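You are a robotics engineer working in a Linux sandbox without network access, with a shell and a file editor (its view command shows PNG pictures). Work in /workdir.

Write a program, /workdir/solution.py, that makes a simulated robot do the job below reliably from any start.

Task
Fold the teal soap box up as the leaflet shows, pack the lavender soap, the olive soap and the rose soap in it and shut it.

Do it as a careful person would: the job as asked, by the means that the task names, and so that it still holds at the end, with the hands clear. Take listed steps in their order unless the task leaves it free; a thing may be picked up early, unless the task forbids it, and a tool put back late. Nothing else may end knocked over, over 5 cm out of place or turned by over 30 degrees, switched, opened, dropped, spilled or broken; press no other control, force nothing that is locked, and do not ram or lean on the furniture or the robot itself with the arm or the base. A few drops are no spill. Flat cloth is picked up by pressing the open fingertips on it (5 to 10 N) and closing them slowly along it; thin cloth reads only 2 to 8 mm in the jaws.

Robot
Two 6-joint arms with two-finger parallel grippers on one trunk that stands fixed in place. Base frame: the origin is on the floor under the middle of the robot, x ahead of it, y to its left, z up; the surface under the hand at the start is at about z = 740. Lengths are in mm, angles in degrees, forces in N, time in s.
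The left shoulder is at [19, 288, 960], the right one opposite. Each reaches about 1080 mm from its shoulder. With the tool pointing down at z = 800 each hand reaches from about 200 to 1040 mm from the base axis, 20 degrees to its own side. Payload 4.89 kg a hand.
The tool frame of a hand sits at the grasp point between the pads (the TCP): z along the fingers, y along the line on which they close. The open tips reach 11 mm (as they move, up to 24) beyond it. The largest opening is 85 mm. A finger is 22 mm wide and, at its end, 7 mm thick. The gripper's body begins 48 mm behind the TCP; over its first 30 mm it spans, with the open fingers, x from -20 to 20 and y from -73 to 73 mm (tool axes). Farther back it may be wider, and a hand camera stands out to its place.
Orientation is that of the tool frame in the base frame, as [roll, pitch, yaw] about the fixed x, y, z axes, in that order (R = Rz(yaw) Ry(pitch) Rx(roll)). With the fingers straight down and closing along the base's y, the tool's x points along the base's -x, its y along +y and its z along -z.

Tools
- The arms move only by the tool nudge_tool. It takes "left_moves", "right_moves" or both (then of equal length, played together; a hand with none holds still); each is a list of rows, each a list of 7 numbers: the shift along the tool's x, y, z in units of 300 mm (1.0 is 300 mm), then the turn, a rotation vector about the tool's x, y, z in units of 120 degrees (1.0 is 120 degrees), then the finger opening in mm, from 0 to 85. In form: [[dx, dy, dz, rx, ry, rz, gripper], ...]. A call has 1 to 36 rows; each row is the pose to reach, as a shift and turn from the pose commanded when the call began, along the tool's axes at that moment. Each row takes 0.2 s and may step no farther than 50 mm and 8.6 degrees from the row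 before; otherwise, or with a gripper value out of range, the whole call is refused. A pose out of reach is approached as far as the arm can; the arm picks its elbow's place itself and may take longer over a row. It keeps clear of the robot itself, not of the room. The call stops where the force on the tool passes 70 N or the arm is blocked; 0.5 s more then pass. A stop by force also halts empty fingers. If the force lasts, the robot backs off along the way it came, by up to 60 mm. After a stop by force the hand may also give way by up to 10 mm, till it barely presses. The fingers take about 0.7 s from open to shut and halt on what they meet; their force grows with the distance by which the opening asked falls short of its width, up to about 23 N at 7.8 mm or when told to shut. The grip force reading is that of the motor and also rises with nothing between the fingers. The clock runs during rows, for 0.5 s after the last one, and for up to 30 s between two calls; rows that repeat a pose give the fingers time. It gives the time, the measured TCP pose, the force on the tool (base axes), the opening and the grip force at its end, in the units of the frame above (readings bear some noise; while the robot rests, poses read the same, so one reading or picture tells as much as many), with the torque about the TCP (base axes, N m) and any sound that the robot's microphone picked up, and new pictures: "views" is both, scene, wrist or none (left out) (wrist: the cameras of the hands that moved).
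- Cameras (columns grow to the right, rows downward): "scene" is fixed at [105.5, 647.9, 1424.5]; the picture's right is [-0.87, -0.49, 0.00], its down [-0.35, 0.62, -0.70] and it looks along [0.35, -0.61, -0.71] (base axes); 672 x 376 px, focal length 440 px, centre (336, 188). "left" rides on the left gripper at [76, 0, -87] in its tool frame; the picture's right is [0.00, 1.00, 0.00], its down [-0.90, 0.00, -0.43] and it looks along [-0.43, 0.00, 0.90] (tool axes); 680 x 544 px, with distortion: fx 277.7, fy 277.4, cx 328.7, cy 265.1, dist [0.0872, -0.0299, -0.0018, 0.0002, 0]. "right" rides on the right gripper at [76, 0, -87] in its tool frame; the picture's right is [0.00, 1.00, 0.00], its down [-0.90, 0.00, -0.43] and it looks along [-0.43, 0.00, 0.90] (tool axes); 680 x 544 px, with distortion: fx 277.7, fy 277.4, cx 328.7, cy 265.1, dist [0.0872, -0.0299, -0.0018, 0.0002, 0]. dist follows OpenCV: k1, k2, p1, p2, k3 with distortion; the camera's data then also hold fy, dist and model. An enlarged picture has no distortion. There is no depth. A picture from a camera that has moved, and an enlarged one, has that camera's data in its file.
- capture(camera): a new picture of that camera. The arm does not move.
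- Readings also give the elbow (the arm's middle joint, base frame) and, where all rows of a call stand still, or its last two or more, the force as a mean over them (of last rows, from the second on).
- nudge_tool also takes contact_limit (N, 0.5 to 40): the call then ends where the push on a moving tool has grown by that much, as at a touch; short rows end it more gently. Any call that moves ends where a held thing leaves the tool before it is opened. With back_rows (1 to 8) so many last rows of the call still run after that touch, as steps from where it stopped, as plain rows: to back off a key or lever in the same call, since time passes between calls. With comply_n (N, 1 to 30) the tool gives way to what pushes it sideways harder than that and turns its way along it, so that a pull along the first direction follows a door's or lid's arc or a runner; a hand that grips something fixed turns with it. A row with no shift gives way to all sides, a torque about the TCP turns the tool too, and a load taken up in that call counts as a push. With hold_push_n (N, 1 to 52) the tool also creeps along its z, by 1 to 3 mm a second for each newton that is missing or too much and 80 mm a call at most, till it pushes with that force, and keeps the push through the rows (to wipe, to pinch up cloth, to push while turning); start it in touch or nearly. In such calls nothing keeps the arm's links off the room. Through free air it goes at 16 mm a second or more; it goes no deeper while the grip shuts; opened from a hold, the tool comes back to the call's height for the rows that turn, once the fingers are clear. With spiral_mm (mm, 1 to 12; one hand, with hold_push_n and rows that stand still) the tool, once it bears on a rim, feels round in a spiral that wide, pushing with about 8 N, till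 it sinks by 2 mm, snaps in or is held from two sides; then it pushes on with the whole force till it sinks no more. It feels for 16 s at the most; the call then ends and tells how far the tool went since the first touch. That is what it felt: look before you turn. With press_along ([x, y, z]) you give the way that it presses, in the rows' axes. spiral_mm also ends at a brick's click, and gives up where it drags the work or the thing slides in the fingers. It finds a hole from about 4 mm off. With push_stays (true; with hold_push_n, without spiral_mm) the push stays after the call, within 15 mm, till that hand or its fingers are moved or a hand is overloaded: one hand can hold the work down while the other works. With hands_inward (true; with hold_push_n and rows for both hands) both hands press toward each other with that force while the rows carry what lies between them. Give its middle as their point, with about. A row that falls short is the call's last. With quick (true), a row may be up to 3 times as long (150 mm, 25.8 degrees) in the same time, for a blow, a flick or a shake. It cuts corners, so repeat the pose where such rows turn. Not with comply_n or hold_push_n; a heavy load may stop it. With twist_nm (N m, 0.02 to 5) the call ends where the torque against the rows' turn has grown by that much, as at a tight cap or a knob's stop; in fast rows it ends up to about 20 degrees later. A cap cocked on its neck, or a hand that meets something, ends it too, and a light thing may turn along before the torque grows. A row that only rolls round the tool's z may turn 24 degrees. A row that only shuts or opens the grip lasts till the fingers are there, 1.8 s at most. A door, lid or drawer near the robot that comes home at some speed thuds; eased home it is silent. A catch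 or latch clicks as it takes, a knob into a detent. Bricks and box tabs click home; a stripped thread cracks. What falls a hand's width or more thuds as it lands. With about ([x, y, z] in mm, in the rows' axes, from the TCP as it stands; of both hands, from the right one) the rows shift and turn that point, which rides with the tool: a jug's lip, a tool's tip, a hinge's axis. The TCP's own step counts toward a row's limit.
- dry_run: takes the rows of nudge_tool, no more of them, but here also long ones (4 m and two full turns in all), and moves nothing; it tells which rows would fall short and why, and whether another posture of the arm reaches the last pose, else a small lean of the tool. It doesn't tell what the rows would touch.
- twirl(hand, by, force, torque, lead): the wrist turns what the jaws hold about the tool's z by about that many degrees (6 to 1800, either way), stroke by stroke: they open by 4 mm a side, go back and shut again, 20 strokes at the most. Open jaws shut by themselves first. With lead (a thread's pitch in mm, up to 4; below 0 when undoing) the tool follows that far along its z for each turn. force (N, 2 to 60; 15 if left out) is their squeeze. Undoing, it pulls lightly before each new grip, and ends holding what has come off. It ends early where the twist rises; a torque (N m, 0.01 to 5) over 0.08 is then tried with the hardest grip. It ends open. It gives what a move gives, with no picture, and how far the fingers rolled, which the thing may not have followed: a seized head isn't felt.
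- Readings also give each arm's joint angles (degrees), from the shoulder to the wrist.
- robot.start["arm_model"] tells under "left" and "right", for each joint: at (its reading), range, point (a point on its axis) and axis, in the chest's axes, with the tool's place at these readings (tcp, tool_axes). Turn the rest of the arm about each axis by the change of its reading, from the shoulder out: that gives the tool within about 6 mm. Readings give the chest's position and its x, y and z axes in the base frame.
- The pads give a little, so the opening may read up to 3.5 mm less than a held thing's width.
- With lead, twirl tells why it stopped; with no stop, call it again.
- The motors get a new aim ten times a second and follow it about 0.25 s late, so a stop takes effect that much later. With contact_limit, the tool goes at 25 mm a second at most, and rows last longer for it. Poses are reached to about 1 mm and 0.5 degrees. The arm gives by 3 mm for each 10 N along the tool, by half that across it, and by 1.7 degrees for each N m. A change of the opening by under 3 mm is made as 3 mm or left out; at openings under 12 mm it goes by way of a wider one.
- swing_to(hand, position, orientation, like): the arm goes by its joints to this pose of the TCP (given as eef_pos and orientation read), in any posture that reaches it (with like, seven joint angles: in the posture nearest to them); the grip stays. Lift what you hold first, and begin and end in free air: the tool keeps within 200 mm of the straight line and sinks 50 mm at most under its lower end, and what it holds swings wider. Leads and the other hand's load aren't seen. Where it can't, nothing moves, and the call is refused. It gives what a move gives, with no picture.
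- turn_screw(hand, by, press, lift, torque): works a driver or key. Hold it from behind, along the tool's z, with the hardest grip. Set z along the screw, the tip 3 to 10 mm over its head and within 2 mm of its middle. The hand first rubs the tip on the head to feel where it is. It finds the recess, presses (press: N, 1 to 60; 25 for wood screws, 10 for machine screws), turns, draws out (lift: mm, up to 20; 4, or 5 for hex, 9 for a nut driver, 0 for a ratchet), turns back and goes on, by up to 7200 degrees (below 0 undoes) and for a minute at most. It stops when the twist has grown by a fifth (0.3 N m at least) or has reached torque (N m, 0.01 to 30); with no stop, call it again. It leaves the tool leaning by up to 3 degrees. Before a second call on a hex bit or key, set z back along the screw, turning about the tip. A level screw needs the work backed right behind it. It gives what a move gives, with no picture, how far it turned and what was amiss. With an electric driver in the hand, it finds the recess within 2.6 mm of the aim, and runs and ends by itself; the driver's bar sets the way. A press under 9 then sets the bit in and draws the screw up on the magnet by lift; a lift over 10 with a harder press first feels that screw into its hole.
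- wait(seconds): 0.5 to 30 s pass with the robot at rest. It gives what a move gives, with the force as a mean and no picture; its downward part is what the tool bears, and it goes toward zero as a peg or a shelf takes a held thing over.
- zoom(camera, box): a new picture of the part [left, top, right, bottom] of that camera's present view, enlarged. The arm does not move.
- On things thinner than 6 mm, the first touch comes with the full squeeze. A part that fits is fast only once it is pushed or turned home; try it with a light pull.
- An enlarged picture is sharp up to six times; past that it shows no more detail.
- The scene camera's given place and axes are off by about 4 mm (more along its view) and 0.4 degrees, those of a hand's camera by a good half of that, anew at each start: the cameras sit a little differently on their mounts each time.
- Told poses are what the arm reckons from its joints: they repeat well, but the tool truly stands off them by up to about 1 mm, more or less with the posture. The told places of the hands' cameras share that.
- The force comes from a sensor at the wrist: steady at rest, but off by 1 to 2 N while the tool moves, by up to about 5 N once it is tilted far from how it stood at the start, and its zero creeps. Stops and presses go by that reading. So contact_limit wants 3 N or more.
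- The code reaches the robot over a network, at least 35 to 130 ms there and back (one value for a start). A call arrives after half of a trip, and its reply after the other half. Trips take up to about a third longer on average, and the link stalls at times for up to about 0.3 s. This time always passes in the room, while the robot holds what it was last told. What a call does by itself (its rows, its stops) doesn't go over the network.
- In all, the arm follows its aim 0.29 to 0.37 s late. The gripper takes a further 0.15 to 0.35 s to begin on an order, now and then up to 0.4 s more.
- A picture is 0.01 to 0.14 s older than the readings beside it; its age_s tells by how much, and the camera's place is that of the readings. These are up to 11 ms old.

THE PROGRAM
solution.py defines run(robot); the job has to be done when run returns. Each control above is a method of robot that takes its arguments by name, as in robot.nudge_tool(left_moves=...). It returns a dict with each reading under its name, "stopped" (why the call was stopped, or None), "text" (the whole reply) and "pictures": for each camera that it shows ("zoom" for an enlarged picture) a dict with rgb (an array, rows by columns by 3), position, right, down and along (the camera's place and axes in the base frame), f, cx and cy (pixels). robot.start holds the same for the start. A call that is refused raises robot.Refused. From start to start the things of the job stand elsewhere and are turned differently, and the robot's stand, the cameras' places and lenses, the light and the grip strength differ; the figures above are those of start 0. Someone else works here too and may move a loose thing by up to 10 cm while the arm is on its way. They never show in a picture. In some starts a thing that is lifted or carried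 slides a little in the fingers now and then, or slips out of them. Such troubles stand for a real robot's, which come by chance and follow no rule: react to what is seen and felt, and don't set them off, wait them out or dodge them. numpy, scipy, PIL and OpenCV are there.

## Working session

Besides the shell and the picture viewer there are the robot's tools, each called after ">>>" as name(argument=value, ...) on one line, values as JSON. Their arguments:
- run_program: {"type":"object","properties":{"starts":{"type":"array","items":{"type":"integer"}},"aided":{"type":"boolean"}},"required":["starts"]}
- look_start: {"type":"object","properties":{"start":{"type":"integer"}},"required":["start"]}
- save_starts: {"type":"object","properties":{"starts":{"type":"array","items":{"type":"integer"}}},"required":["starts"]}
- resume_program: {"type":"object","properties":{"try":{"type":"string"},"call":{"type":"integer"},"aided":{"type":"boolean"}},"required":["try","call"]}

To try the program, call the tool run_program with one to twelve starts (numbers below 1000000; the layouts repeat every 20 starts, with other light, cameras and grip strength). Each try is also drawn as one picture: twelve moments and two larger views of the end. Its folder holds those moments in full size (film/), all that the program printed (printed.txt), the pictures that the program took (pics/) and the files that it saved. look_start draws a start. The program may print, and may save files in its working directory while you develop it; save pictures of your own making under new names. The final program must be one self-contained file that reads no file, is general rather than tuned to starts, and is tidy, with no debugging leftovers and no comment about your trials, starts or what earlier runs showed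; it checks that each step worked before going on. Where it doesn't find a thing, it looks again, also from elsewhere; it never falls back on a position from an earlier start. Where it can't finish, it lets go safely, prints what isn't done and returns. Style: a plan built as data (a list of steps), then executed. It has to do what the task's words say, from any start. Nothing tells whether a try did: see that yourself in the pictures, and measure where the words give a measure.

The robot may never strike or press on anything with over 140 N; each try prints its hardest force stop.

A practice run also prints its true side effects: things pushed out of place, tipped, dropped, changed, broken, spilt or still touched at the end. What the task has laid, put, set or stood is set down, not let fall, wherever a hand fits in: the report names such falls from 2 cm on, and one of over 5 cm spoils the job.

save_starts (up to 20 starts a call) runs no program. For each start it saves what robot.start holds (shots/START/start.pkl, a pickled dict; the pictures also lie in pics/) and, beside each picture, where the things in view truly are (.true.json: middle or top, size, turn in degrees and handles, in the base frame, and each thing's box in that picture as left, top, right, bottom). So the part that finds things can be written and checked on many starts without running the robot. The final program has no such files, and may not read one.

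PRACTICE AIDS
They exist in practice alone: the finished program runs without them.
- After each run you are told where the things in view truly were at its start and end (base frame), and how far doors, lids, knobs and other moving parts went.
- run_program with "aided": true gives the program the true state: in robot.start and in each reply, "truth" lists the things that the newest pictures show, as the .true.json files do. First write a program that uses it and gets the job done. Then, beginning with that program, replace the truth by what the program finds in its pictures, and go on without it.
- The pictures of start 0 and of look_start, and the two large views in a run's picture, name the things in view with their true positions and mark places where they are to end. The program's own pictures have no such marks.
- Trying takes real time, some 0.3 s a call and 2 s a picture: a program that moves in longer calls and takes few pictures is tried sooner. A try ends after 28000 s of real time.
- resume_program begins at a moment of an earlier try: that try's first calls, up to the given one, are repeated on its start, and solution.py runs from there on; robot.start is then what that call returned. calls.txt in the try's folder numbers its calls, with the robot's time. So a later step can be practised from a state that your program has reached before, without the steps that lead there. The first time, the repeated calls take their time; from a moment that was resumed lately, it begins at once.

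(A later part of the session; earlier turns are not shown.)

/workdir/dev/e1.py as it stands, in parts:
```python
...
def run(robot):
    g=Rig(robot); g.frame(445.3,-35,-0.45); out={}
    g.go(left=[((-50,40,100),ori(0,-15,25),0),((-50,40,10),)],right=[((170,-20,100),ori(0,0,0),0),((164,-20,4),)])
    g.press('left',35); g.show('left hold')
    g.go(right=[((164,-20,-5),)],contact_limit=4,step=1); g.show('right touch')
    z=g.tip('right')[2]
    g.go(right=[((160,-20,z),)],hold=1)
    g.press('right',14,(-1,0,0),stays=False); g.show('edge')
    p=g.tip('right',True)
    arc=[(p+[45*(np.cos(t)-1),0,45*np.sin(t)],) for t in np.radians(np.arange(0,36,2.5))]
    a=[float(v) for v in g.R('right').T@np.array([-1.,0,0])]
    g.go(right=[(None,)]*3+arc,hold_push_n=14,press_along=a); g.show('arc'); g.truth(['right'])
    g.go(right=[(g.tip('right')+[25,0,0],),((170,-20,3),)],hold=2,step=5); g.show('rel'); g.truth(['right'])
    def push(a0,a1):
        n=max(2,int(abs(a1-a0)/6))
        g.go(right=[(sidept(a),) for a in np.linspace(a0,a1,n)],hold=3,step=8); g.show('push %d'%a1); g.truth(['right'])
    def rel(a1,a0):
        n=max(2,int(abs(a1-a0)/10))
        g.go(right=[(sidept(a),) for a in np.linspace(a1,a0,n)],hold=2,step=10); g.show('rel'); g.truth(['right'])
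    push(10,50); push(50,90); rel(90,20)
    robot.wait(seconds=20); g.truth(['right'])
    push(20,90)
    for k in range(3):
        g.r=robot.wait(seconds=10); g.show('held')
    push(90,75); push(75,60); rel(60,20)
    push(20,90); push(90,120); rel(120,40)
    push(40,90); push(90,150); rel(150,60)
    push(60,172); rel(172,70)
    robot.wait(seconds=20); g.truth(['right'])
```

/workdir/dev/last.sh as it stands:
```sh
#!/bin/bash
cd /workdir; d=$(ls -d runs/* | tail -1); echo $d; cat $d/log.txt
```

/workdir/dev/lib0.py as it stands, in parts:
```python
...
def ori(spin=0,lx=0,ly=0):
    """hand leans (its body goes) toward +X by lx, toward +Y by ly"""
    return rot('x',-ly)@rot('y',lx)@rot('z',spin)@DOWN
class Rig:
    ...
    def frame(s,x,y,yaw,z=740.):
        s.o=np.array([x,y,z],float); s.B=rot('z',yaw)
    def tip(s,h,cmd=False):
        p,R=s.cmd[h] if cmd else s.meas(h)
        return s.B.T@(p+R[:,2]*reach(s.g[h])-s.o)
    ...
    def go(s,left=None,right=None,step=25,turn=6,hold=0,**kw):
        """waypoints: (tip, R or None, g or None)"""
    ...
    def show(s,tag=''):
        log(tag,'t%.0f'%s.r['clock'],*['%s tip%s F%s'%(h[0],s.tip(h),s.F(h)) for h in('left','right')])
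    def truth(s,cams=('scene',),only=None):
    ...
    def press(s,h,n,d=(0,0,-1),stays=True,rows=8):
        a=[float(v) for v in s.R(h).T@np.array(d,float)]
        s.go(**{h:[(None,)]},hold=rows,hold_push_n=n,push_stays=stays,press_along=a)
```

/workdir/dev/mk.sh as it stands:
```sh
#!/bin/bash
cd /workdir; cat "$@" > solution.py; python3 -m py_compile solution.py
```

>>> run_program(starts=[10], aided=true)

```text
start 10: the program ran to its end; ended at 141 s after 46 calls; force stops 0; side effects: wr gift box is still touched; picture: runs/008_start10/film.png
truly, at the start (base frame, mm): teal soap box middle [445.0, -35.0, 741.0], turned 0.0 degrees; lavender soap middle [360.0, -290.0, 749.0], turned 50.0 degrees; teal soap box inside top [445.0, -33.0, 743.0], turned 0.0 degrees; olive soap middle [611.0, -320.0, 749.0], turned 108.0 degrees; rose soap middle [611.0, -222.0, 749.0], turned -158.0 degrees; teal soap box right back ear middle [570.0, 58.0, 741.0], turned to 0.0 degrees (shut 90.0, open 0.0); box leaflet middle [745.0, 173.0, 873.0], turned -97.0 degrees; teal soap box right lid wing middle [561.0, 151.0, 741.0], turned to 0.0 degrees (shut 90.0, open 0.0); teal soap box right side middle [570.0, -36.0, 741.0], turned to 0.0 degrees (shut 90.0, open 0.0); teal soap box back wall middle [446.0, 60.0, 741.0], turned to -0.0 degrees (shut 90.0, open 0.0); teal soap box lid middle [447.0, 149.0, 741.0], turned to -0.0 degrees (shut 90.0, open 0.0); teal soap box lid flap middle [448.0, 233.0, 741.0], turned to 0.0 degrees (shut 90.0, open 0.0); teal soap box right front ear middle [569.0, -132.0, 741.0], turned to -0.0 degrees (shut 90.0, open 0.0); teal soap box front wall middle [445.0, -129.0, 741.0], turned to -0.0 degrees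 (shut 90.0, open 0.0); teal soap box left back ear middle [322.0, 60.0, 741.0], turned to 0.0 degrees (shut 90.0, open 0.0); teal soap box left lid wing middle [333.0, 152.0, 741.0], turned to 0.0 degrees (shut 90.0, open 0.0)
truly, at the end (base frame, mm): teal soap box middle [445.0, -36.0, 741.0], turned -1.0 degrees; lavender soap middle [360.0, -290.0, 749.0], turned 50.0 degrees; teal soap box inside top [445.0, -34.0, 743.0], turned -1.0 degrees; olive soap middle [611.0, -320.0, 749.0], turned 108.0 degrees; rose soap middle [611.0, -222.0, 749.0], turned -158.0 degrees; teal soap box right side middle [570.0, -38.0, 742.0], turned to 0.1 degrees (shut 90.0, open 0.0); teal soap box back wall middle [447.0, 58.0, 742.0], turned to 0.0 degrees (shut 90.0, open 0.0); teal soap box left side middle [321.0, -34.0, 742.0], turned to 0.0 degrees (shut 90.0, open 0.0); teal soap box right front ear middle [568.0, -135.0, 742.0], turned to -0.0 degrees (shut 90.0, open 0.0); teal soap box right back ear middle [571.0, 55.0, 742.0], turned to 0.0 degrees (shut 90.0, open 0.0); teal soap box lid middle [449.0, 147.0, 742.0], turned to -0.0 degrees (shut 90.0, open 0.0); teal soap box left lid wing middle [335.0, 152.0, 742.0], turned to 0.0 degrees (shut 90.0, open 0.0); teal soap box front wall middle [444.0, -130.0, 742.0], turned to -0.0 degrees (shut 90.0, open 0.0); teal soap box left front ear middle [320.0, -130.0, 742.0], turned to -0.0 degrees (shut 90.0, open 0.0); teal soap box wall top middle [443.0, -156.0, 742.0], turned to -0.0 degrees (shut 90.0, open 0.0); teal soap box inner wall middle [443.0, -181.0, 742.0], turned to -0.0 degrees (shut 90.0, open 0.0)
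truly, parts that move: teal soap box right back ear turns from 90 (shut) to 0 (open) degrees: 0 at the start, 0 to 0 on the way, 0 at the end; teal soap box right lid wing turns from 90 (shut) to 0 (open) degrees: 0 at the start, 0 to 0 on the way, 0 at the end; teal soap box right side turns from 90 (shut) to 0 (open) degrees: 0 at the start, 0 to 1.4 on the way, 0.1 at the end; teal soap box back wall turns from 90 (shut) to 0 (open) degrees: -0 at the start, -0 to -0 on the way, 0 at the end; teal soap box lid turns from 90 (shut) to 0 (open) degrees: -0 at the start, -0 to -0 on the way, -0 at the end; teal soap box lid flap turns from 90 (shut) to 0 (open) degrees: 0 at the start, 0 to 0 on the way, 0 at the end; teal soap box right front ear turns from 90 (shut) to 0 (open) degrees: -0 at the start, -0 to -0 on the way, -0 at the end; teal soap box front wall turns from 90 (shut) to 0 (open) degrees: -0 at the start, -0 to -0 on the way, -0 at the end
```

```bash
cd /workdir; dev/last.sh | sed 's/l tip[^r]*r tip/r/'
```

```text
runs/008_start10
left hold t8 r[163.  -20.6   4.2] F[-0.7  0.1 -0.9]
   stopped: stopped in row 8 (right hand): the force on the tool changed by as much as was asked; the commanded pose now lies on the row's line, as far along as the tool got
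right touch t10 r[162.9 -20.6  -0.3] F[-0.6  0.6 -0.3]
edge t14 r[156.9 -21.3   1. ] F[11.1 -1.6 -0.2]
arc t18 r[120.  -19.6  26.6] F[-0.5  0.7 -0.9]
       {} ([445.0, -35.0, 741.0], -1.0, 0)
rel t22 r[169.8 -20.3   2.5] F[-0.9  0.4 -0.6]
       {} ([445.0, -35.0, 741.0], -1.0, 0)
push 50 t25 r[142.3 -20.7  25.4] F[-0.8  0.5 -0.9]
       {} ([445.0, -36.0, 741.0], -1.0, 0)
push 90 t28 r[113.8 -20.5  35.8] F[-0.7  0.6 -0.4]
       {} ([445.0, -36.0, 741.0], -1.0, 0)
rel t30 r[155.  -20.1   6.1] F[-0.5  0.9 -0.6]
       {} ([445.0, -36.0, 741.0], -1.0, 0)
       {} ([445.0, -36.0, 741.0], -1.0, 0)
push 90 t54 r[114.3 -20.7  36. ] F[-0.4  0.1 -0.5]
       {} ([445.0, -36.0, 741.0], -1.0, 0)
held t65 r[114.3 -20.7  35.9] F[-0.4  0.1 -0.5]
held t76 r[114.3 -20.7  35.9] F[-0.4  0.1 -0.5]
held t86 r[114.3 -20.7  35.9] F[-0.4  0.1 -0.6]
push 75 t88 r[125.8 -20.8  34.1] F[-1.   0.1 -1.1]
       {} ([445.0, -36.0, 741.0], -1.0, 0)
push 60 t90 r[135.6 -20.6  29.8] F[-1.   0.7 -0.8]
       {} ([445.0, -36.0, 741.0], -1.0, 0)
rel t93 r[155.4 -20.1   5.9] F[-1.1  0.3 -0.6]
       {} ([445.0, -36.0, 741.0], -1.0, 0)
push 90 t97 r[113.8 -20.3  36.2] F[-0.9  0.5 -0.9]
       {} ([445.0, -36.0, 741.0], -1.0, 0)
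push 120 t99 r[ 96.3 -20.4  32.1] F[-0.5  0.8 -0.7]
       {} ([445.0, -36.0, 741.0], -1.0, 0)
rel t102 r[147.5 -20.6  19.1] F[-0.9  0.1 -0.8]
       {} ([445.0, -36.0, 741.0], -1.0, 0)
push 90 t105 r[114.5 -20.   36. ] F[-0.6  0.5 -0.7]
       {} ([445.0, -36.0, 741.0], -1.0, 0)
push 150 t108 r[ 82.7 -20.3  19.8] F[-0.6  0.2 -0.2]
       {} ([445.0, -36.0, 741.0], -1.0, 0)
rel t112 r[136.4 -20.9  30. ] F[-0.4  0.6 -0.9]
       {} ([445.0, -36.0, 741.0], -1.0, 0)
push 172 t117 r[ 77.7 -20.7   7.4] F[-0.5  0.5 -1. ]
       {} ([445.0, -36.0, 741.0], -1.0, 0)
rel t120 r[129.4 -20.9  32.9] F[-0.7  0.3 -0.5]
       {} ([445.0, -36.0, 741.0], -1.0, 0)
       {} ([445.0, -36.0, 741.0], -1.0, 0)
```

```bash
cd /workdir; python3 - <<'E'
s=open('dev/e1.py').read()
a=s.index("    g.go(right=[((160,-20,z),)],hold=1)"); b=s.index("    g.go(right=[(g.tip('right')+[25,0,0],)")
s=s[:a]+'''    g.go(right=[((160,-20,z),),((151,-20,z-0.7),)],step=1.5,hold=2); g.show('edge')
    e=g.tip('right'); d=e[0]-151
    arc=[(np.array([e[0],-20,z])+[45*(np.cos(t)-1)-d*np.cos(t),0,45*np.sin(t)-d*np.sin(t)],) for t in np.radians(np.arange(2.5,46,2.5))]
    g.go(right=arc,hold=2); g.show('arc'); T=g.truth(['right'])
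    if T['teal soap box right side']['now']<20: return
'''+s[b:]
open('dev/e1.py','w').write(s)
E
dev/mk.sh dev/lib0.py dev/e1.py
```

```text
(no output)
```

>>> run_program(starts=[10], aided=true)

```text
start 10: the program ran to its end; ended at 18 s after 6 calls; force stops 0; side effects: wr gift box is still touched; picture: runs/009_start10/film.png
truly, at the start (base frame, mm): teal soap box middle [445.0, -35.0, 741.0], turned 0.0 degrees; lavender soap middle [360.0, -290.0, 749.0], turned 50.0 degrees; teal soap box inside top [445.0, -33.0, 743.0], turned 0.0 degrees; olive soap middle [611.0, -320.0, 749.0], turned 108.0 degrees; rose soap middle [611.0, -222.0, 749.0], turned -158.0 degrees; teal soap box right back ear middle [570.0, 58.0, 741.0], turned to 0.0 degrees (shut 90.0, open 0.0); box leaflet middle [745.0, 173.0, 873.0], turned -97.0 degrees; teal soap box right lid wing middle [561.0, 151.0, 741.0], turned to 0.0 degrees (shut 90.0, open 0.0); teal soap box right side middle [570.0, -36.0, 741.0], turned to 0.0 degrees (shut 90.0, open 0.0); teal soap box back wall middle [446.0, 60.0, 741.0], turned to -0.0 degrees (shut 90.0, open 0.0); teal soap box lid middle [447.0, 149.0, 741.0], turned to -0.0 degrees (shut 90.0, open 0.0); teal soap box lid flap middle [448.0, 233.0, 741.0], turned to 0.0 degrees (shut 90.0, open 0.0); teal soap box right front ear middle [569.0, -132.0, 741.0], turned to -0.0 degrees (shut 90.0, open 0.0); teal soap box front wall middle [445.0, -129.0, 741.0], turned to -0.0 degrees (shut 90.0, open 0.0); teal soap box left back ear middle [322.0, 60.0, 741.0], turned to 0.0 degrees (shut 90.0, open 0.0); teal soap box left lid wing middle [333.0, 152.0, 741.0], turned to 0.0 degrees (shut 90.0, open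 0.0)
truly, at the end (base frame, mm): teal soap box middle [445.0, -36.0, 741.0], turned -1.0 degrees; lavender soap middle [360.0, -290.0, 749.0], turned 50.0 degrees; teal soap box inside top [445.0, -34.0, 743.0], turned -1.0 degrees; olive soap middle [611.0, -320.0, 749.0], turned 108.0 degrees; rose soap middle [611.0, -222.0, 749.0], turned -158.0 degrees; teal soap box right side middle [569.0, -38.0, 742.0], turned to 0.0 degrees (shut 90.0, open 0.0); teal soap box back wall middle [446.0, 59.0, 742.0], turned to 0.0 degrees (shut 90.0, open 0.0); teal soap box left side middle [320.0, -33.0, 742.0], turned to 0.0 degrees (shut 90.0, open 0.0); teal soap box right front ear middle [567.0, -134.0, 742.0], turned to 0.0 degrees (shut 90.0, open 0.0); teal soap box right back ear middle [570.0, 56.0, 742.0], turned to 0.0 degrees (shut 90.0, open 0.0); teal soap box lid middle [448.0, 148.0, 742.0], turned to -0.0 degrees (shut 90.0, open 0.0); teal soap box left lid wing middle [334.0, 152.0, 742.0], turned to 0.0 degrees (shut 90.0, open 0.0); teal soap box front wall middle [443.0, -130.0, 742.0], turned to 0.0 degrees (shut 90.0, open 0.0); teal soap box left front ear middle [319.0, -130.0, 742.0], turned to 0.0 degrees (shut 90.0, open 0.0); teal soap box wall top middle [443.0, -156.0, 742.0], turned to -0.0 degrees (shut 90.0, open 0.0); teal soap box inner wall middle [442.0, -181.0, 742.0], turned to -0.0 degrees (shut 90.0, open 0.0)
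truly, parts that move: teal soap box right back ear turns from 90 (shut) to 0 (open) degrees: 0 at the start, 0 to 0 on the way, 0 at the end; teal soap box right lid wing turns from 90 (shut) to 0 (open) degrees: 0 at the start, 0 to 0 on the way, 0 at the end; teal soap box right side turns from 90 (shut) to 0 (open) degrees: 0 at the start, 0 to 0.9 on the way, 0 at the end; teal soap box back wall turns from 90 (shut) to 0 (open) degrees: -0 at the start, -0 to -0 on the way, 0 at the end; teal soap box lid turns from 90 (shut) to 0 (open) degrees: -0 at the start, -0 to -0 on the way, -0 at the end; teal soap box lid flap turns from 90 (shut) to 0 (open) degrees: 0 at the start, 0 to 0 on the way, 0 at the end; teal soap box right front ear turns from 90 (shut) to 0 (open) degrees: -0 at the start, -0 to -0 on the way, 0 at the end; teal soap box front wall turns from 90 (shut) to 0 (open) degrees: -0 at the start, -0 to -0 on the way, 0 at the end
```

```bash
cd /workdir; dev/last.sh | sed 's/l tip[^r]*r tip/r/; s/(\[4.*//'
```

```text
runs/009_start10
left hold t8 r[163.5 -20.1   3.7] F[-0.7  0.3 -1. ]
   stopped: stopped in row 8 (right hand): the force on the tool changed by as much as was asked; the commanded pose now lies on the row's line, as far along as the tool got
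right touch t10 r[162.9 -20.8  -0.2] F[-0.6  0.3 -0.5]
edge t13 r[157.6 -20.1   0.5] F[13.5 -0.8 -0.6]
arc t18 r[140.7 -20.1  26.9] F[-0.7  0.2 -0.6]
       {} 
```

```bash
cd /workdir
cat > dev/e1.py <<'E'
def sidept(a,r=33):
    t=np.radians(a)
    if a<=90: return (101.5+12.5+45*np.cos(t)+1.4*np.sin(t),-20,max(0.8,1.4+45*np.sin(t)-18))
    n=np.array([np.sin(t),-np.cos(t)])
    prof=np.array([(-6,0),(-11,6),(-12.5,9)])
    c=prof[np.argmin(prof@n)]
    q=np.array([101.5,1.4])+r*np.array([np.cos(t),np.sin(t)])+1.4*n-c
    return (q[0],-20,q[1])
def run(robot):
    g=Rig(robot); g.frame(445.3,-35,-0.45); out={}
    g.go(left=[((-50,40,100),ori(0,-15,25),0),((-50,40,10),)],right=[((170,-20,100),ori(90,0,0),0),((160,-20,4),)])
    g.press('left',35); g.show('left hold')
    g.go(right=[((160,-20,-5),)],contact_limit=4,step=1); g.show('right touch')
    z=g.tip('right')[2]
    g.go(right=[((155,-20,z),),((146,-20,z-0.7),)],step=1.5,hold=2); g.show('edge')
    e=g.tip('right'); d=e[0]-146
    arc=[(np.array([e[0],-20,z])+[45*(np.cos(t)-1)-d*np.cos(t),0,45*np.sin(t)-d*np.sin(t)],) for t in np.radians(np.arange(2.5,51,2.5))]
    g.go(right=arc,hold=2); g.show('arc'); T=g.truth(['right'])
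    if T['teal soap box right side']['now']<20: return
    g.go(right=[(g.tip('right')+[15,0,0],),((170,-20,15),),((170,-20,1),)],hold=2,step=5); g.show('rel'); g.truth(['right'])
    def push(a0,a1):
        n=max(2,int(abs(a1-a0)/6))
        g.go(right=[(sidept(a),) for a in np.linspace(a0,a1,n)],hold=3,step=8); g.show('push %d'%a1); g.truth(['right'])
    def rel(a1,a0):
        n=max(2,int(abs(a1-a0)/10))
        g.go(right=[(sidept(a),) for a in np.linspace(a1,a0,n)],hold=2,step=10); g.show('rel'); g.truth(['right'])
    push(10,50); push(50,90); rel(90,20)
    robot.wait(seconds=20); g.truth(['right'])
    push(20,90)
    for k in range(3):
        g.r=robot.wait(seconds=10); g.show('held')
    push(90,75); push(75,60); rel(60,20)
    push(20,90); push(90,120); rel(120,40)
    push(40,90); push(90,150); rel(150,60)
    push(60,172); rel(172,70)
    robot.wait(seconds=20); g.truth(['right'])
E
dev/mk.sh dev/lib0.py dev/e1.py
```

```text
(no output)
```

>>> run_program(starts=[10], aided=true)

```text
start 10: the program ran to its end; ended at 141 s after 45 calls; force stops 0; side effects: wr gift box is still touched; picture: runs/010_start10/film.png
truly, at the start (base frame, mm): teal soap box middle [445.0, -35.0, 741.0], turned 0.0 degrees; lavender soap middle [360.0, -290.0, 749.0], turned 50.0 degrees; teal soap box inside top [445.0, -33.0, 743.0], turned 0.0 degrees; olive soap middle [611.0, -320.0, 749.0], turned 108.0 degrees; rose soap middle [611.0, -222.0, 749.0], turned -158.0 degrees; teal soap box right back ear middle [570.0, 58.0, 741.0], turned to 0.0 degrees (shut 90.0, open 0.0); box leaflet middle [745.0, 173.0, 873.0], turned -97.0 degrees; teal soap box right lid wing middle [561.0, 151.0, 741.0], turned to 0.0 degrees (shut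 90.0, open 0.0); teal soap box right side middle [570.0, -36.0, 741.0], turned to 0.0 degrees (shut 90.0, open 0.0); teal soap box back wall middle [446.0, 60.0, 741.0], turned to -0.0 degrees (shut 90.0, open 0.0); teal soap box lid middle [447.0, 149.0, 741.0], turned to -0.0 degrees (shut 90.0, open 0.0); teal soap box lid flap middle [448.0, 233.0, 741.0], turned to 0.0 degrees (shut 90.0, open 0.0); teal soap box right front ear middle [569.0, -132.0, 741.0], turned to -0.0 degrees (shut 90.0, open 0.0); teal soap box front wall middle [445.0, -129.0, 741.0], turned to -0.0 degrees (shut 90.0, open 0.0); teal soap box left back ear middle [322.0, 60.0, 741.0], turned to 0.0 degrees (shut 90.0, open 0.0); teal soap box left lid wing middle [333.0, 152.0, 741.0], turned to 0.0 degrees (shut 90.0, open 0.0)
truly, at the end (base frame, mm): teal soap box middle [445.0, -36.0, 741.0], turned -1.0 degrees; lavender soap middle [360.0, -290.0, 749.0], turned 50.0 degrees; teal soap box inside top [445.0, -34.0, 743.0], turned -1.0 degrees; olive soap middle [611.0, -320.0, 749.0], turned 108.0 degrees; rose soap middle [611.0, -222.0, 749.0], turned -158.0 degrees; teal soap box right side middle [549.0, -38.0, 764.0], turned to 84.1 degrees (shut 90.0, open 0.0); teal soap box back wall middle [447.0, 58.0, 741.0], turned to 0.0 degrees (shut 90.0, open 0.0); teal soap box right front ear middle [561.0, -131.0, 762.0], turned to -29.1 degrees (shut 90.0, open 0.0); teal soap box left back ear middle [323.0, 60.0, 742.0], turned to 0.0 degrees (shut 90.0, open 0.0); teal soap box left side middle [321.0, -34.0, 742.0], turned to 0.0 degrees (shut 90.0, open 0.0); teal soap box right back ear middle [563.0, 52.0, 763.0], turned to -29.1 degrees (shut 90.0, open 0.0); teal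 soap box lid middle [449.0, 147.0, 742.0], turned to -0.0 degrees (shut 90.0, open 0.0); teal soap box left lid wing middle [335.0, 152.0, 741.0], turned to 0.0 degrees (shut 90.0, open 0.0); teal soap box front wall middle [444.0, -130.0, 742.0], turned to -0.0 degrees (shut 90.0, open 0.0); teal soap box left front ear middle [320.0, -131.0, 742.0], turned to -0.0 degrees (shut 90.0, open 0.0); teal soap box wall top middle [443.0, -156.0, 742.0], turned to -0.0 degrees (shut 90.0, open 0.0)
truly, parts that move: teal soap box right back ear turns from 90 (shut) to 0 (open) degrees: 0 at the start, -44.3 to 0 on the way, -29.1 at the end; teal soap box right lid wing turns from 90 (shut) to 0 (open) degrees: 0 at the start, 0 to 0 on the way, 0 at the end; teal soap box right side turns from 90 (shut) to 0 (open) degrees: 0 at the start, 0 to 151.5 on the way, 84.1 at the end; teal soap box back wall turns from 90 (shut) to 0 (open) degrees: -0 at the start, -0 to -0 on the way, 0 at the end; teal soap box lid turns from 90 (shut) to 0 (open) degrees: -0 at the start, -0 to -0 on the way, -0 at the end; teal soap box lid flap turns from 90 (shut) to 0 (open) degrees: 0 at the start, 0 to 0 on the way, 0 at the end; teal soap box right front ear turns from 90 (shut) to 0 (open) degrees: -0 at the start, -44.3 to -0 on the way, -29.1 at the end; teal soap box front wall turns from 90 (shut) to 0 (open) degrees: -0 at the start, -0 to -0 on the way, -0 at the end
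```

```bash
cd /workdir; dev/last.sh | sed 's/l tip[^r]*r tip/r/; s/(\[4.*//'
```

```text
runs/010_start10
left hold t8 r[159.1 -20.1   4.2] F[-0.8  0.2 -0.8]
   stopped: stopped in row 7 (right hand): the force on the tool changed by as much as was asked; the commanded pose now lies on the row's line, as far along as the tool got
right touch t10 r[159.  -20.2  -0.3] F[-0.3  0.4 -0.2]
edge t13 r[151.2 -21.1   0.4] F[11.3 -0.7 -0.3]
arc t18 r[136.5 -21.3  32.3] F[ 9.5 -0.3  3.9]
       {'rs': 47.3} 
rel t22 r[170.4 -19.9   0.7] F[-0.4  0.5 -0.4]
       {'rs': 20.4} 
push 50 t25 r[146.6 -20.2  19. ] F[5.4 1.6 0.4]
       {'rs': 45.3} 
push 90 t28 r[117.  -20.   29.7] F[ 2.6 -0.4  1.6]
       {'rs': 87.8} 
rel t30 r[157.3 -19.9   0.6] F[-0.2  0.4 -0.6]
       {'rs': 44.5} 
       {'rs': 44.5} 
push 90 t55 r[116.6 -19.9  29.1] F[ 2.3 -0.9  0.1]
       {'rs': 89.2} 
held t65 r[116.5 -19.9  29. ] F[ 2.1 -0.9 -0.1]
held t76 r[116.4 -19.9  29. ] F[ 1.9 -0.8 -0.1]
held t86 r[116.4 -19.9  29. ] F[ 1.9 -0.7 -0.2]
push 75 t88 r[127.4 -20.3  26.2] F[ 0.3 -0.2 -1.2]
       {'rs': 74.9} 
push 60 t90 r[138.  -20.3  22.2] F[ 0.6  0.9 -0.3]
       {'rs': 60.0} 
rel t93 r[157.  -19.9   0.7] F[-0.9  0.5 -0.6]
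       {'rs': 51.8} 
push 90 t97 r[115.7 -20.2  28.5] F[ 1.4  1.1 -0.6]
       {'rs': 89.8} 
push 120 t99 r[ 98.7 -20.7  23.9] F[ 3.9  1.2 -0.9]
       {'rs': 117.9} 
rel t102 r[149.3 -20.4  12.1] F[-1.   0.2 -0.8]
       {'rs': 61.4} 
push 90 t105 r[116.1 -19.8  28.4] F[1.  0.2 0.1]
       {'rs': 89.6} 
push 150 t109 r[ 82.5 -20.5  22. ] F[ 6.  -1.1  6.1]
       {'rs': 140.0, 'rfe': -11.3, 'rbe': -11.3} 
rel t112 r[137.8 -20.5  21.8] F[-0.7  0.3 -0.4]
       {'rs': 74.7, 'rfe': -1.2, 'rbe': -1.1} 
push 172 t117 r[ 78.3 -20.5  16.3] F[ 5.3 -2.5 21.3]
       {'rs': 151.5, 'rfe': -44.3, 'rbe': -44.3} 
rel t121 r[131.3 -20.8  25.1] F[-0.7  0.1 -0.5]
       {'rs': 84.1, 'rfe': -29.1, 'rbe': -29.2} 
       {'rs': 84.1, 'rfe': -29.1, 'rbe': -29.1} 
```

```bash
cd /workdir
python3 - <<'E'
s=open('dev/e1.py').read()
a=s.index("    push(10,50); push(50,90)")
s=s[:a]+'''    push(10,90); rel(90,30)
    for k in range(3):
        push(30,90); rel(90,30)
    push(30,90)
    for k in range(5):
        g.r=robot.wait(seconds=30); g.show('held')
    rel(90,30)
    robot.wait(seconds=30); g.truth(['right'])
    push(30,130)
    for k in range(2):
        g.r=robot.wait(seconds=30); g.show('held')
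    rel(130,50)
    robot.wait(seconds=30); g.truth(['right'])
'''
open('dev/e1.py','w').write(s)
E
dev/mk.sh dev/lib0.py dev/e1.py
```

```text
(no output)
```

>>> run_program(starts=[10], aided=true)

```text
start 10: the program ran to its end; ended at 336 s after 43 calls; force stops 0; side effects: wr gift box is still touched; picture: runs/011_start10/film.png
truly, at the start (base frame, mm): teal soap box middle [445.0, -35.0, 741.0], turned 0.0 degrees; lavender soap middle [360.0, -290.0, 749.0], turned 50.0 degrees; teal soap box inside top [445.0, -33.0, 743.0], turned 0.0 degrees; olive soap middle [611.0, -320.0, 749.0], turned 108.0 degrees; rose soap middle [611.0, -222.0, 749.0], turned -158.0 degrees; teal soap box right back ear middle [570.0, 58.0, 741.0], turned to 0.0 degrees (shut 90.0, open 0.0); box leaflet middle [745.0, 173.0, 873.0], turned -97.0 degrees; teal soap box right lid wing middle [561.0, 151.0, 741.0], turned to 0.0 degrees (shut 90.0, open 0.0); teal soap box right side middle [570.0, -36.0, 741.0], turned to 0.0 degrees (shut 90.0, open 0.0); teal soap box back wall middle [446.0, 60.0, 741.0], turned to -0.0 degrees (shut 90.0, open 0.0); teal soap box lid middle [447.0, 149.0, 741.0], turned to -0.0 degrees (shut 90.0, open 0.0); teal soap box lid flap middle [448.0, 233.0, 741.0], turned to 0.0 degrees (shut 90.0, open 0.0); teal soap box right front ear middle [569.0, -132.0, 741.0], turned to -0.0 degrees (shut 90.0, open 0.0); teal soap box front wall middle [445.0, -129.0, 741.0], turned to -0.0 degrees (shut 90.0, open 0.0); teal soap box left back ear middle [322.0, 60.0, 741.0], turned to 0.0 degrees (shut 90.0, open 0.0); teal soap box left lid wing middle [333.0, 152.0, 741.0], turned to 0.0 degrees (shut 90.0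, open 0.0)
truly, at the end (base frame, mm): teal soap box middle [445.0, -36.0, 741.0], turned -1.0 degrees; lavender soap middle [360.0, -290.0, 749.0], turned 50.0 degrees; teal soap box inside top [445.0, -35.0, 743.0], turned -1.0 degrees; olive soap middle [611.0, -320.0, 749.0], turned 108.0 degrees; rose soap middle [611.0, -222.0, 749.0], turned -158.0 degrees; teal soap box right side middle [552.0, -38.0, 764.0], turned to 76.2 degrees (shut 90.0, open 0.0); teal soap box back wall middle [447.0, 58.0, 741.0], turned to 0.0 degrees (shut 90.0, open 0.0); teal soap box left back ear middle [323.0, 60.0, 742.0], turned to 0.0 degrees (shut 90.0, open 0.0); teal soap box left side middle [321.0, -34.0, 742.0], turned to 0.0 degrees (shut 90.0, open 0.0); teal soap box right front ear middle [550.0, -135.0, 763.0], turned to -0.0 degrees (shut 90.0, open 0.0); teal soap box right back ear middle [554.0, 55.0, 763.0], turned to 0.0 degrees (shut 90.0, open 0.0); teal soap box lid middle [449.0, 147.0, 742.0], turned to -0.0 degrees (shut 90.0, open 0.0); teal soap box left lid wing middle [335.0, 152.0, 741.0], turned to 0.0 degrees (shut 90.0, open 0.0); teal soap box front wall middle [443.0, -131.0, 742.0], turned to -0.0 degrees (shut 90.0, open 0.0); teal soap box left front ear middle [319.0, -131.0, 742.0], turned to -0.0 degrees (shut 90.0, open 0.0); teal soap box wall top middle [443.0, -156.0, 742.0], turned to -0.0 degrees (shut 90.0, open 0.0)
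truly, parts that move: teal soap box right back ear turns from 90 (shut) to 0 (open) degrees: 0 at the start, 0 to 0 on the way, 0 at the end; teal soap box right lid wing turns from 90 (shut) to 0 (open) degrees: 0 at the start, 0 to 0 on the way, 0 at the end; teal soap box right side turns from 90 (shut) to 0 (open) degrees: 0 at the start, 0 to 128.4 on the way, 76.2 at the end; teal soap box back wall turns from 90 (shut) to 0 (open) degrees: -0 at the start, -0 to -0 on the way, 0 at the end; teal soap box lid turns from 90 (shut) to 0 (open) degrees: -0 at the start, -0 to -0 on the way, -0 at the end; teal soap box lid flap turns from 90 (shut) to 0 (open) degrees: 0 at the start, 0 to 0 on the way, 0 at the end; teal soap box right front ear turns from 90 (shut) to 0 (open) degrees: -0 at the start, -0 to -0 on the way, -0 at the end; teal soap box front wall turns from 90 (shut) to 0 (open) degrees: -0 at the start, -0 to -0 on the way, -0 at the end
```

```bash
cd /workdir; dev/last.sh | sed 's/l tip[^r]*r tip/r/; s/(\[4.*//' | tail -n +5 | paste -s -d' ' | sed 's/  */ /g; s/} /}\n/g'
```

```text
edge t13 r[151.2 -21.1 0.4] F[11.3 -0.7 -0.3] arc t18 r[136.5 -21.3 32.3] F[ 9.5 -0.3 3.9] {'rs': 47.3}
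rel t22 r[170.1 -19.8 1.3] F[-0.5 0.4 -0.3] {'rs': 20.4}
push 90 t26 r[116.8 -20.1 29.4] F[ 2.5 -0.4 1.5] {'rs': 88.3}
rel t29 r[153.9 -20.5 5.6] F[-0.7 0.2 -1.1] {'rs': 44.8}
push 90 t32 r[116.4 -20.1 28.9] F[ 2.3 -0.6 0.3] {'rs': 88.6}
rel t35 r[153.5 -20.3 5.6] F[-0.7 0.3 -0.2] {'rs': 47.7}
push 90 t38 r[116.5 -20.1 28.7] F[2.2 0.3 0.4] {'rs': 89.0}
rel t41 r[153.7 -20.2 6. ] F[-0.9 0.3 -0.4] {'rs': 49.3}
push 90 t44 r[116.4 -20.1 28.9] F[ 2.2 -1.3 0.2] {'rs': 89.1}
rel t47 r[154.3 -20.3 5.7] F[-0.6 0.2 -0.3] {'rs': 50.2}
push 90 t50 r[116.7 -20. 28.8] F[2.2 0.5 0.9] {'rs': 88.7}
held t81 r[116.7 -20.4 28.5] F[1.9 0. 0.8] held t111 r[116.7 -20.4 28.4] F[ 1.8 -0.4 0.4] held t142 r[116.7 -20.4 28.4] F[ 1.7 -0.4 0.2] held t173 r[116.7 -20.5 28.3] F[ 1.6 -0.4 0.1] held t203 r[116.6 -20.5 28.3] F[ 1.6 -0.4 -0. ] rel t206 r[154.3 -20.1 5.4] F[-0.7 0.5 -0.5] {'rs': 51.2}
{'rs': 51.2}
push 130 t241 r[ 88.6 -20.4 27.6] F[ 2.5 0.6 -0.5] {'rs': 128.2}
held t272 r[ 88.3 -20.6 27.6] F[ 1.9 0.1 -0.2] held t302 r[ 88.2 -20.6 27.6] F[ 1.5 -0.4 0.1] rel t305 r[144. -20.6 17.4] F[-0.8 0.1 -0.2] {'rs': 76.2}
{'rs': 76.2}
```

```bash
cd /workdir
cat > dev/ops.py <<'E'
HW={'left':1,'right':-1}
OTHER={'left':'right','right':'left'}
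def nat(h,lx=0,ly=0): return ori(-90*HW[h],lx,ly)
def sync(g,cams=('left',)):
    T=g.truth(cams); b=T.get('teal soap box')
    if not b: return T
    ax=[t['axis'] for n,t in T.items() if n[14:] in('back wall','lid','lid flap')]+[-np.array(t['axis']) for n,t in T.items() if n[14:] in('front wall','inner wall','wall top')]
    yaw=np.degrees(np.arctan2(ax[0][1],ax[0][0])) if ax else b['yaw']
    g.frame(b['centre'][0],b['centre'][1],yaw); return T
def hold(g,h,x,y,n=28,lx=0,lean=25):
    R=nat(h,lx,HW[h]*lean)
    g.go(**{h:[((x,y,70),R,0),((x,y,7),)]}); g.press(h,n); g.show('hold')
def lift(g,h,z=90):
    t=g.tip(h); g.go(**{h:[((t[0],t[1],z),)]})
def park(g,h):
    lift(g,h,110); g.go(**{h:[((0,HW[h]*200,170),nat(h,0,HW[h]*15))]})
def prise(g,h,hinge,out,L,R,amax=50):
    hinge=np.array([*hinge,0.]); out=np.array([*out,0.]); up=np.array([0,0,1.])
    P=lambda r,z: hinge+out*r+up*z
    g.go(**{h:[(P(L+14,70),R,0),(P(L+14,3),)]})
    g.go(**{h:[(P(L+14,-5),)]},contact_limit=4,step=1); z=g.tip(h)[2]
    g.go(**{h:[(P(L+9,z),),(P(L-0.5,z-0.7),)]},step=1.5,hold=2); g.show('edge')
    e=(g.tip(h)-hinge)@out; d=e-(L-0.5)
    arc=[(P(e+L*(np.cos(t)-1)-d*np.cos(t),z+(L-d)*np.sin(t)),) for t in np.radians(np.arange(2.5,amax+1,2.5))]
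    g.go(**{h:arc},hold=2); g.show('arc')
    t=g.tip(h)
    g.go(**{h:[(t+out*15,),(P(L+22,15),),(P(L+22,1),)]},step=8)
def pushpt(a,L=45,r=33):
    t=np.radians(a)
    if a<=90: return (12.5+L*np.cos(t)+1.4*np.sin(t),max(1,1.4+L*np.sin(t)-18))
    n=np.array([np.sin(t),-np.cos(t)])
    prof=np.array([(-6,0),(-11,6),(-12.5,9)])
    c=prof[np.argmin(prof@n)]
    return tuple(np.array([0,1.4])+r*np.array([np.cos(t),np.sin(t)])+1.4*n-c)
def side(g,h,s,y):
    prise(g,h,(s*101.5,y),(s,0),45,nat(h))
    W=lambda a:((s*(101.5+pushpt(a)[0]),y,pushpt(a)[1]),)
    g.go(**{h:[W(a) for a in np.linspace(15,134,18)]},step=8)
    g.r=g.robot.wait(seconds=8); g.show('over'); g.truth([h])
    g.go(**{h:[W(a) for a in np.linspace(134,55,8)]},step=12)
    lift(g,h)
def ear(g,h,s,e,gap=22):
    """inner finger's pad face X, finger centre Y, opening"""
    def W(xi,dy,op,z=12): return ((s*(101.5+xi+op/2),e*(68.2+dy),z),None,op)
    g.go(**{h:[(W(30,36,0,75)[0],nat(h,0,HW[h]*8),0),W(30,36,0)]})
    g.go(**{h:[W(10,36,0),W(-8,32,20),W(-20,22,40),W(-28,10,55),W(-30,-5,55),W(-28,-18,55),W(-24,-28,50)]},step=6); g.show('swept'); g.truth([h])
    g.go(**{h:[W(-24+(24+2-gap)*k/4,-28,50+(gap-50)*k/4) for k in range(1,5)]},hold=3)
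    g.r=g.robot.wait(seconds=8); g.show('pinch'); g.truth([h])
    g.go(**{h:[W(-24,-28,45),W(-24,-28,45),W(-24,-28,45),W(-24,-28,45,30),W(-24,-28,45,75)]},step=10)
E
cat > dev/e2.py <<'E'
def run(robot):
    g=Rig(robot); g.frame(445.3,-35,-0.45)
    park(g,'left')
    hold(g,'right',-20,-30)
    side(g,'left',1,10)
    lift(g,'right',20); hold(g,'right',20,-30)
    side(g,'left',-1,10)
    sync(g,['left','right'])
    ear(g,'left',-1,1); g.truth(['left'])
    lift(g,'right',20); hold(g,'right',-20,-30)
    ear(g,'left',1,1)
    park(g,'right'); sync(g,['left','right'])
    hold(g,'left',-20,30)
    ear(g,'right',1,-1)
    lift(g,'left',20); hold(g,'left',20,30)
    ear(g,'right',-1,-1)
    park(g,'right'); sync(g,['left','right'])
E
dev/mk.sh dev/lib0.py dev/ops.py dev/e2.py
```

```text
(no output)
```

>>> run_program(starts=[10], aided=true)

```text
start 10: the program ran to its end; ended at 198 s after 74 calls; force stops 1, the hardest at 70 N; side effects: wr gift box is still touched; picture: runs/012_start10/film.png
truly, at the start (base frame, mm): teal soap box middle [445.0, -35.0, 741.0], turned 0.0 degrees; lavender soap middle [360.0, -290.0, 749.0], turned 50.0 degrees; teal soap box inside top [445.0, -33.0, 743.0], turned 0.0 degrees; olive soap middle [611.0, -320.0, 749.0], turned 108.0 degrees; rose soap middle [611.0, -222.0, 749.0], turned -158.0 degrees; teal soap box right back ear middle [570.0, 58.0, 741.0], turned to 0.0 degrees (shut 90.0, open 0.0); box leaflet middle [745.0, 173.0, 873.0], turned -97.0 degrees; teal soap box right lid wing middle [561.0, 151.0, 741.0], turned to 0.0 degrees (shut 90.0, open 0.0); teal soap box right side middle [570.0, -36.0, 741.0], turned to 0.0 degrees (shut 90.0, open 0.0); teal soap box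 back wall middle [446.0, 60.0, 741.0], turned to -0.0 degrees (shut 90.0, open 0.0); teal soap box lid middle [447.0, 149.0, 741.0], turned to -0.0 degrees (shut 90.0, open 0.0); teal soap box lid flap middle [448.0, 233.0, 741.0], turned to 0.0 degrees (shut 90.0, open 0.0); teal soap box right front ear middle [569.0, -132.0, 741.0], turned to -0.0 degrees (shut 90.0, open 0.0); teal soap box front wall middle [445.0, -129.0, 741.0], turned to -0.0 degrees (shut 90.0, open 0.0); teal soap box left back ear middle [322.0, 60.0, 741.0], turned to 0.0 degrees (shut 90.0, open 0.0); teal soap box left lid wing middle [333.0, 152.0, 741.0], turned to 0.0 degrees (shut 90.0, open 0.0)
truly, at the end (base frame, mm): teal soap box middle [450.0, -35.0, 741.0], turned -1.0 degrees; lavender soap middle [360.0, -290.0, 749.0], turned 50.0 degrees; teal soap box inside top [450.0, -33.0, 743.0], turned -1.0 degrees; olive soap middle [611.0, -320.0, 749.0], turned 108.0 degrees; rose soap middle [684.0, -212.0, 749.0], turned -157.0 degrees; teal soap box back wall middle [452.0, 59.0, 742.0], turned to 0.0 degrees (shut 90.0, open 0.0); teal soap box right back ear middle [537.0, 31.0, 771.0], turned to 90.2 degrees (shut 90.0, open 0.0); teal soap box right side middle [559.0, -37.0, 763.0], turned to 70.6 degrees (shut 90.0, open 0.0); teal soap box left back ear middle [365.0, 35.0, 772.0], turned to 90.5 degrees (shut 90.0, open 0.0); teal soap box right front ear middle [531.0, -104.0, 772.0], turned to 92.6 degrees (shut 90.0, open 0.0); teal soap box left side middle [340.0, -32.0, 762.0], turned to 66.3 degrees (shut 90.0, open 0.0); teal soap box front wall middle [448.0, -129.0, 741.0], turned to -0.0 degrees (shut 90.0, open 0.0); teal soap box lid middle [454.0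, 148.0, 742.0], turned to -0.0 degrees (shut 90.0, open 0.0); teal soap box left front ear middle [364.0, -99.0, 774.0], turned to 94.8 degrees (shut 90.0, open 0.0); teal soap box wall top middle [447.0, -155.0, 742.0], turned to 0.1 degrees (shut 90.0, open 0.0); teal soap box right lid wing middle [568.0, 149.0, 742.0], turned to 0.0 degrees (shut 90.0, open 0.0)
truly, parts that move: teal soap box right back ear turns from 90 (shut) to 0 (open) degrees: 0 at the start, 0 to 153.9 on the way, 90.2 at the end; teal soap box right lid wing turns from 90 (shut) to 0 (open) degrees: 0 at the start, 0 to 0 on the way, 0 at the end; teal soap box right side turns from 90 (shut) to 0 (open) degrees: 0 at the start, 0 to 132.2 on the way, 70.6 at the end; teal soap box back wall turns from 90 (shut) to 0 (open) degrees: -0 at the start, -0 to -0 on the way, 0 at the end; teal soap box lid turns from 90 (shut) to 0 (open) degrees: -0 at the start, -0 to -0 on the way, -0 at the end; teal soap box lid flap turns from 90 (shut) to 0 (open) degrees: 0 at the start, 0 to 0 on the way, 0 at the end; teal soap box right front ear turns from 90 (shut) to 0 (open) degrees: -0 at the start, -0 to 155.5 on the way, 92.6 at the end; teal soap box front wall turns from 90 (shut) to 0 (open) degrees: -0 at the start, -0 to 0.1 on the way, -0 at the end
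```

```bash
cd /workdir; dev/last.sh | grep -v 'changed by as much' | sed 's/  */ /g'
```

```text
runs/012_start10
hold t14 l tip[ -0.5 200.3 169.7] F[ 0.4 -0.7 0.4] r tip[-20.5 -29.8 6.7] F[-5.5 -0.3 24.9]
edge t23 l tip[151.8 9.9 0.4] F[12.6 -0.7 -0.6] r tip[-20.4 -29.8 6.7] F[-6.4 -0.2 28.6]
arc t28 l tip[136.7 10.2 33.3] F[10. 0.5 4. ] r tip[-20.5 -29.7 6.7] F[-6.5 -0.2 28.4]
over t44 l tip[86.6 9.8 26.4] F[ 3.4 -0. 0.1] r tip[-20.4 -29.7 6.7] F[-5.9 -0.2 28.2]
 {'rs': 132.2} ([445.0, -35.0, 741.0], 0.0, 0)
hold t53 l tip[141.5 10.1 89.7] F[ 0.2 -0.7 -1. ] r tip[ 20.3 -30.3 6.6] F[-6.1 -0.7 28. ]
edge t62 l tip[-148.7 10. -0.1] F[-10.5 0.6 4. ] r tip[ 21.6 -30.5 6.6] F[-2.8 -1.8 26.9]
arc t68 l tip[-133.1 10.2 32.9] F[-8.8 2.2 2.3] r tip[ 22.4 -30.3 6.6] F[-1.1 0.5 28.5]
over t83 l tip[-86.1 10.5 26.5] F[-3.5 -1.3 -0.4] r tip[ 22.6 -30.4 6.6] F[-0.8 0.4 28.5]
 {'ls': 127.6, 'rs': 77.8} ([449.0, -35.0, 741.0], -1.0, 0)
 {'rs': 77.8, 'ls': 75.1} ([449.0, -35.0, 741.0], -1.0, 0)
swept t95 l tip[-102. 40.7 11.9] F[0.4 0.1 0.1] r tip[ 19.3 -30.2 6.6] F[-0.8 0.4 28.4]
 {'lbe': 145.7, 'ls': 73.5, 'rs': 77.8} ([449.0, -35.0, 741.0], -1.0, 0)
pinch t106 l tip[-92.5 40.3 11.7] F[-2.2 0.2 -1.7] r tip[ 19.4 -30.3 6.6] F[-0.8 0.2 28.5]
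 {'lbe': 154.1, 'ls': 89.1, 'rs': 77.8} ([449.0, -35.0, 741.0], -1.0, 0)
 {'lbe': 90.5, 'ls': 66.4, 'rs': 77.8} ([449.0, -35.0, 741.0], -1.0, 0)
hold t114 l tip[-99.9 40.4 75.1] F[-0.3 -1.2 0.1] r tip[-20. -30.5 6.3] F[-5.7 -0.7 28.2]
swept t122 l tip[102.9 41.4 11.4] F[-0.3 0.5 -0.2] r tip[-19.9 -30.5 6.3] F[-5.6 -0.3 28.7]
 {'rbe': 147.2, 'rs': 76.6, 'ls': 66.4, 'lbe': 90.5} ([449.0, -35.0, 741.0], -1.0, 0)
pinch t133 l tip[92.9 41.2 12.2] F[ 0.7 -0.5 -0.5] r tip[-19.8 -30.3 6.3] F[-5.4 -0.3 28.4]
 {'rbe': 153.8, 'rs': 88.6, 'ls': 66.4, 'lbe': 90.5} ([449.0, -35.0, 741.0], -1.0, 0)
 {'rbe': 90.2, 'rs': 68.8, 'lbe': 90.5} ([449.0, -35.0, 742.0], -1.0, 0)
hold t145 l tip[-19. 30.1 7. ] F[-3.8 1.6 24.1] r tip[ -0.2 -198.7 162. ] F[-0.5 0.8 -1.1]
swept t153 l tip[-18.7 30.1 7. ] F[-3.9 1.6 28.9] r tip[101.5 -40.6 3.6] F[-2.2 -3.1 4. ]
 {'rfe': 144.8, 'rs': 72.7, 'lbe': 90.5, 'ls': 66.4, 'rbe': 90.2} ([449.0, -35.0, 741.0], -1.0, 0)
pinch t164 l tip[-18.6 30. 7. ] F[-3.7 1.4 28.8] r tip[ 93. -40.1 3.7] F[1.4 0.4 2.1]
 {'rfe': 155.5, 'rs': 88.7, 'lbe': 90.5, 'ls': 66.4, 'rbe': 90.2} ([449.0, -35.0, 741.0], -1.0, 0)
 stopped: stopped in row 6 (left hand): the force on the tool passed its limit at 70 N (the readings are from after the stop); the commanded pose is now the measured one
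 text: ['stops so far: 1, the hardest at 70 N']
hold t172 l tip[20.4 29.8 6.8] F[-5.4 1.6 24.1] r tip[ 99.4 -39.6 64.7] F[-1.4 0.5 -1. ]
 text: ['stops so far: 1, the hardest at 70 N']
 text: ['stops so far: 1, the hardest at 70 N']
swept t180 l tip[20.8 29.7 6.8] F[-4.7 1.2 27.8] r tip[-102.3 -40.8 4. ] F[ 0.5 -3. 4.3]
 {'lfe': 146.4, 'ls': 69.1, 'rbe': 90.2, 'rs': 70.6, 'lbe': 90.5, 'rfe': 92.6} ([450.0, -35.0, 741.0], -1.0, 0)
 text: ['stops so far: 1, the hardest at 70 N']
pinch t191 l tip[21.2 29.6 6.8] F[-4.2 1.1 27.3] r tip[-93.6 -39.6 3.8] F[-2.5 1.3 4.4]
 {'lfe': 158.9, 'ls': 86.3, 'rbe': 90.2, 'rs': 70.6, 'lbe': 90.5, 'rfe': 92.6} ([450.0, -35.0, 741.0], -1.0, 0)
 text: ['stops so far: 1, the hardest at 70 N']
 text: ['stops so far: 1, the hardest at 70 N']
 text: ['stops so far: 1, the hardest at 70 N']
 {'rbe': 90.2, 'rs': 70.6, 'lbe': 90.5, 'rfe': 92.6, 'ls': 66.3, 'lfe': 94.8} ([450.0, -35.0, 741.0], -1.0, 0)
```

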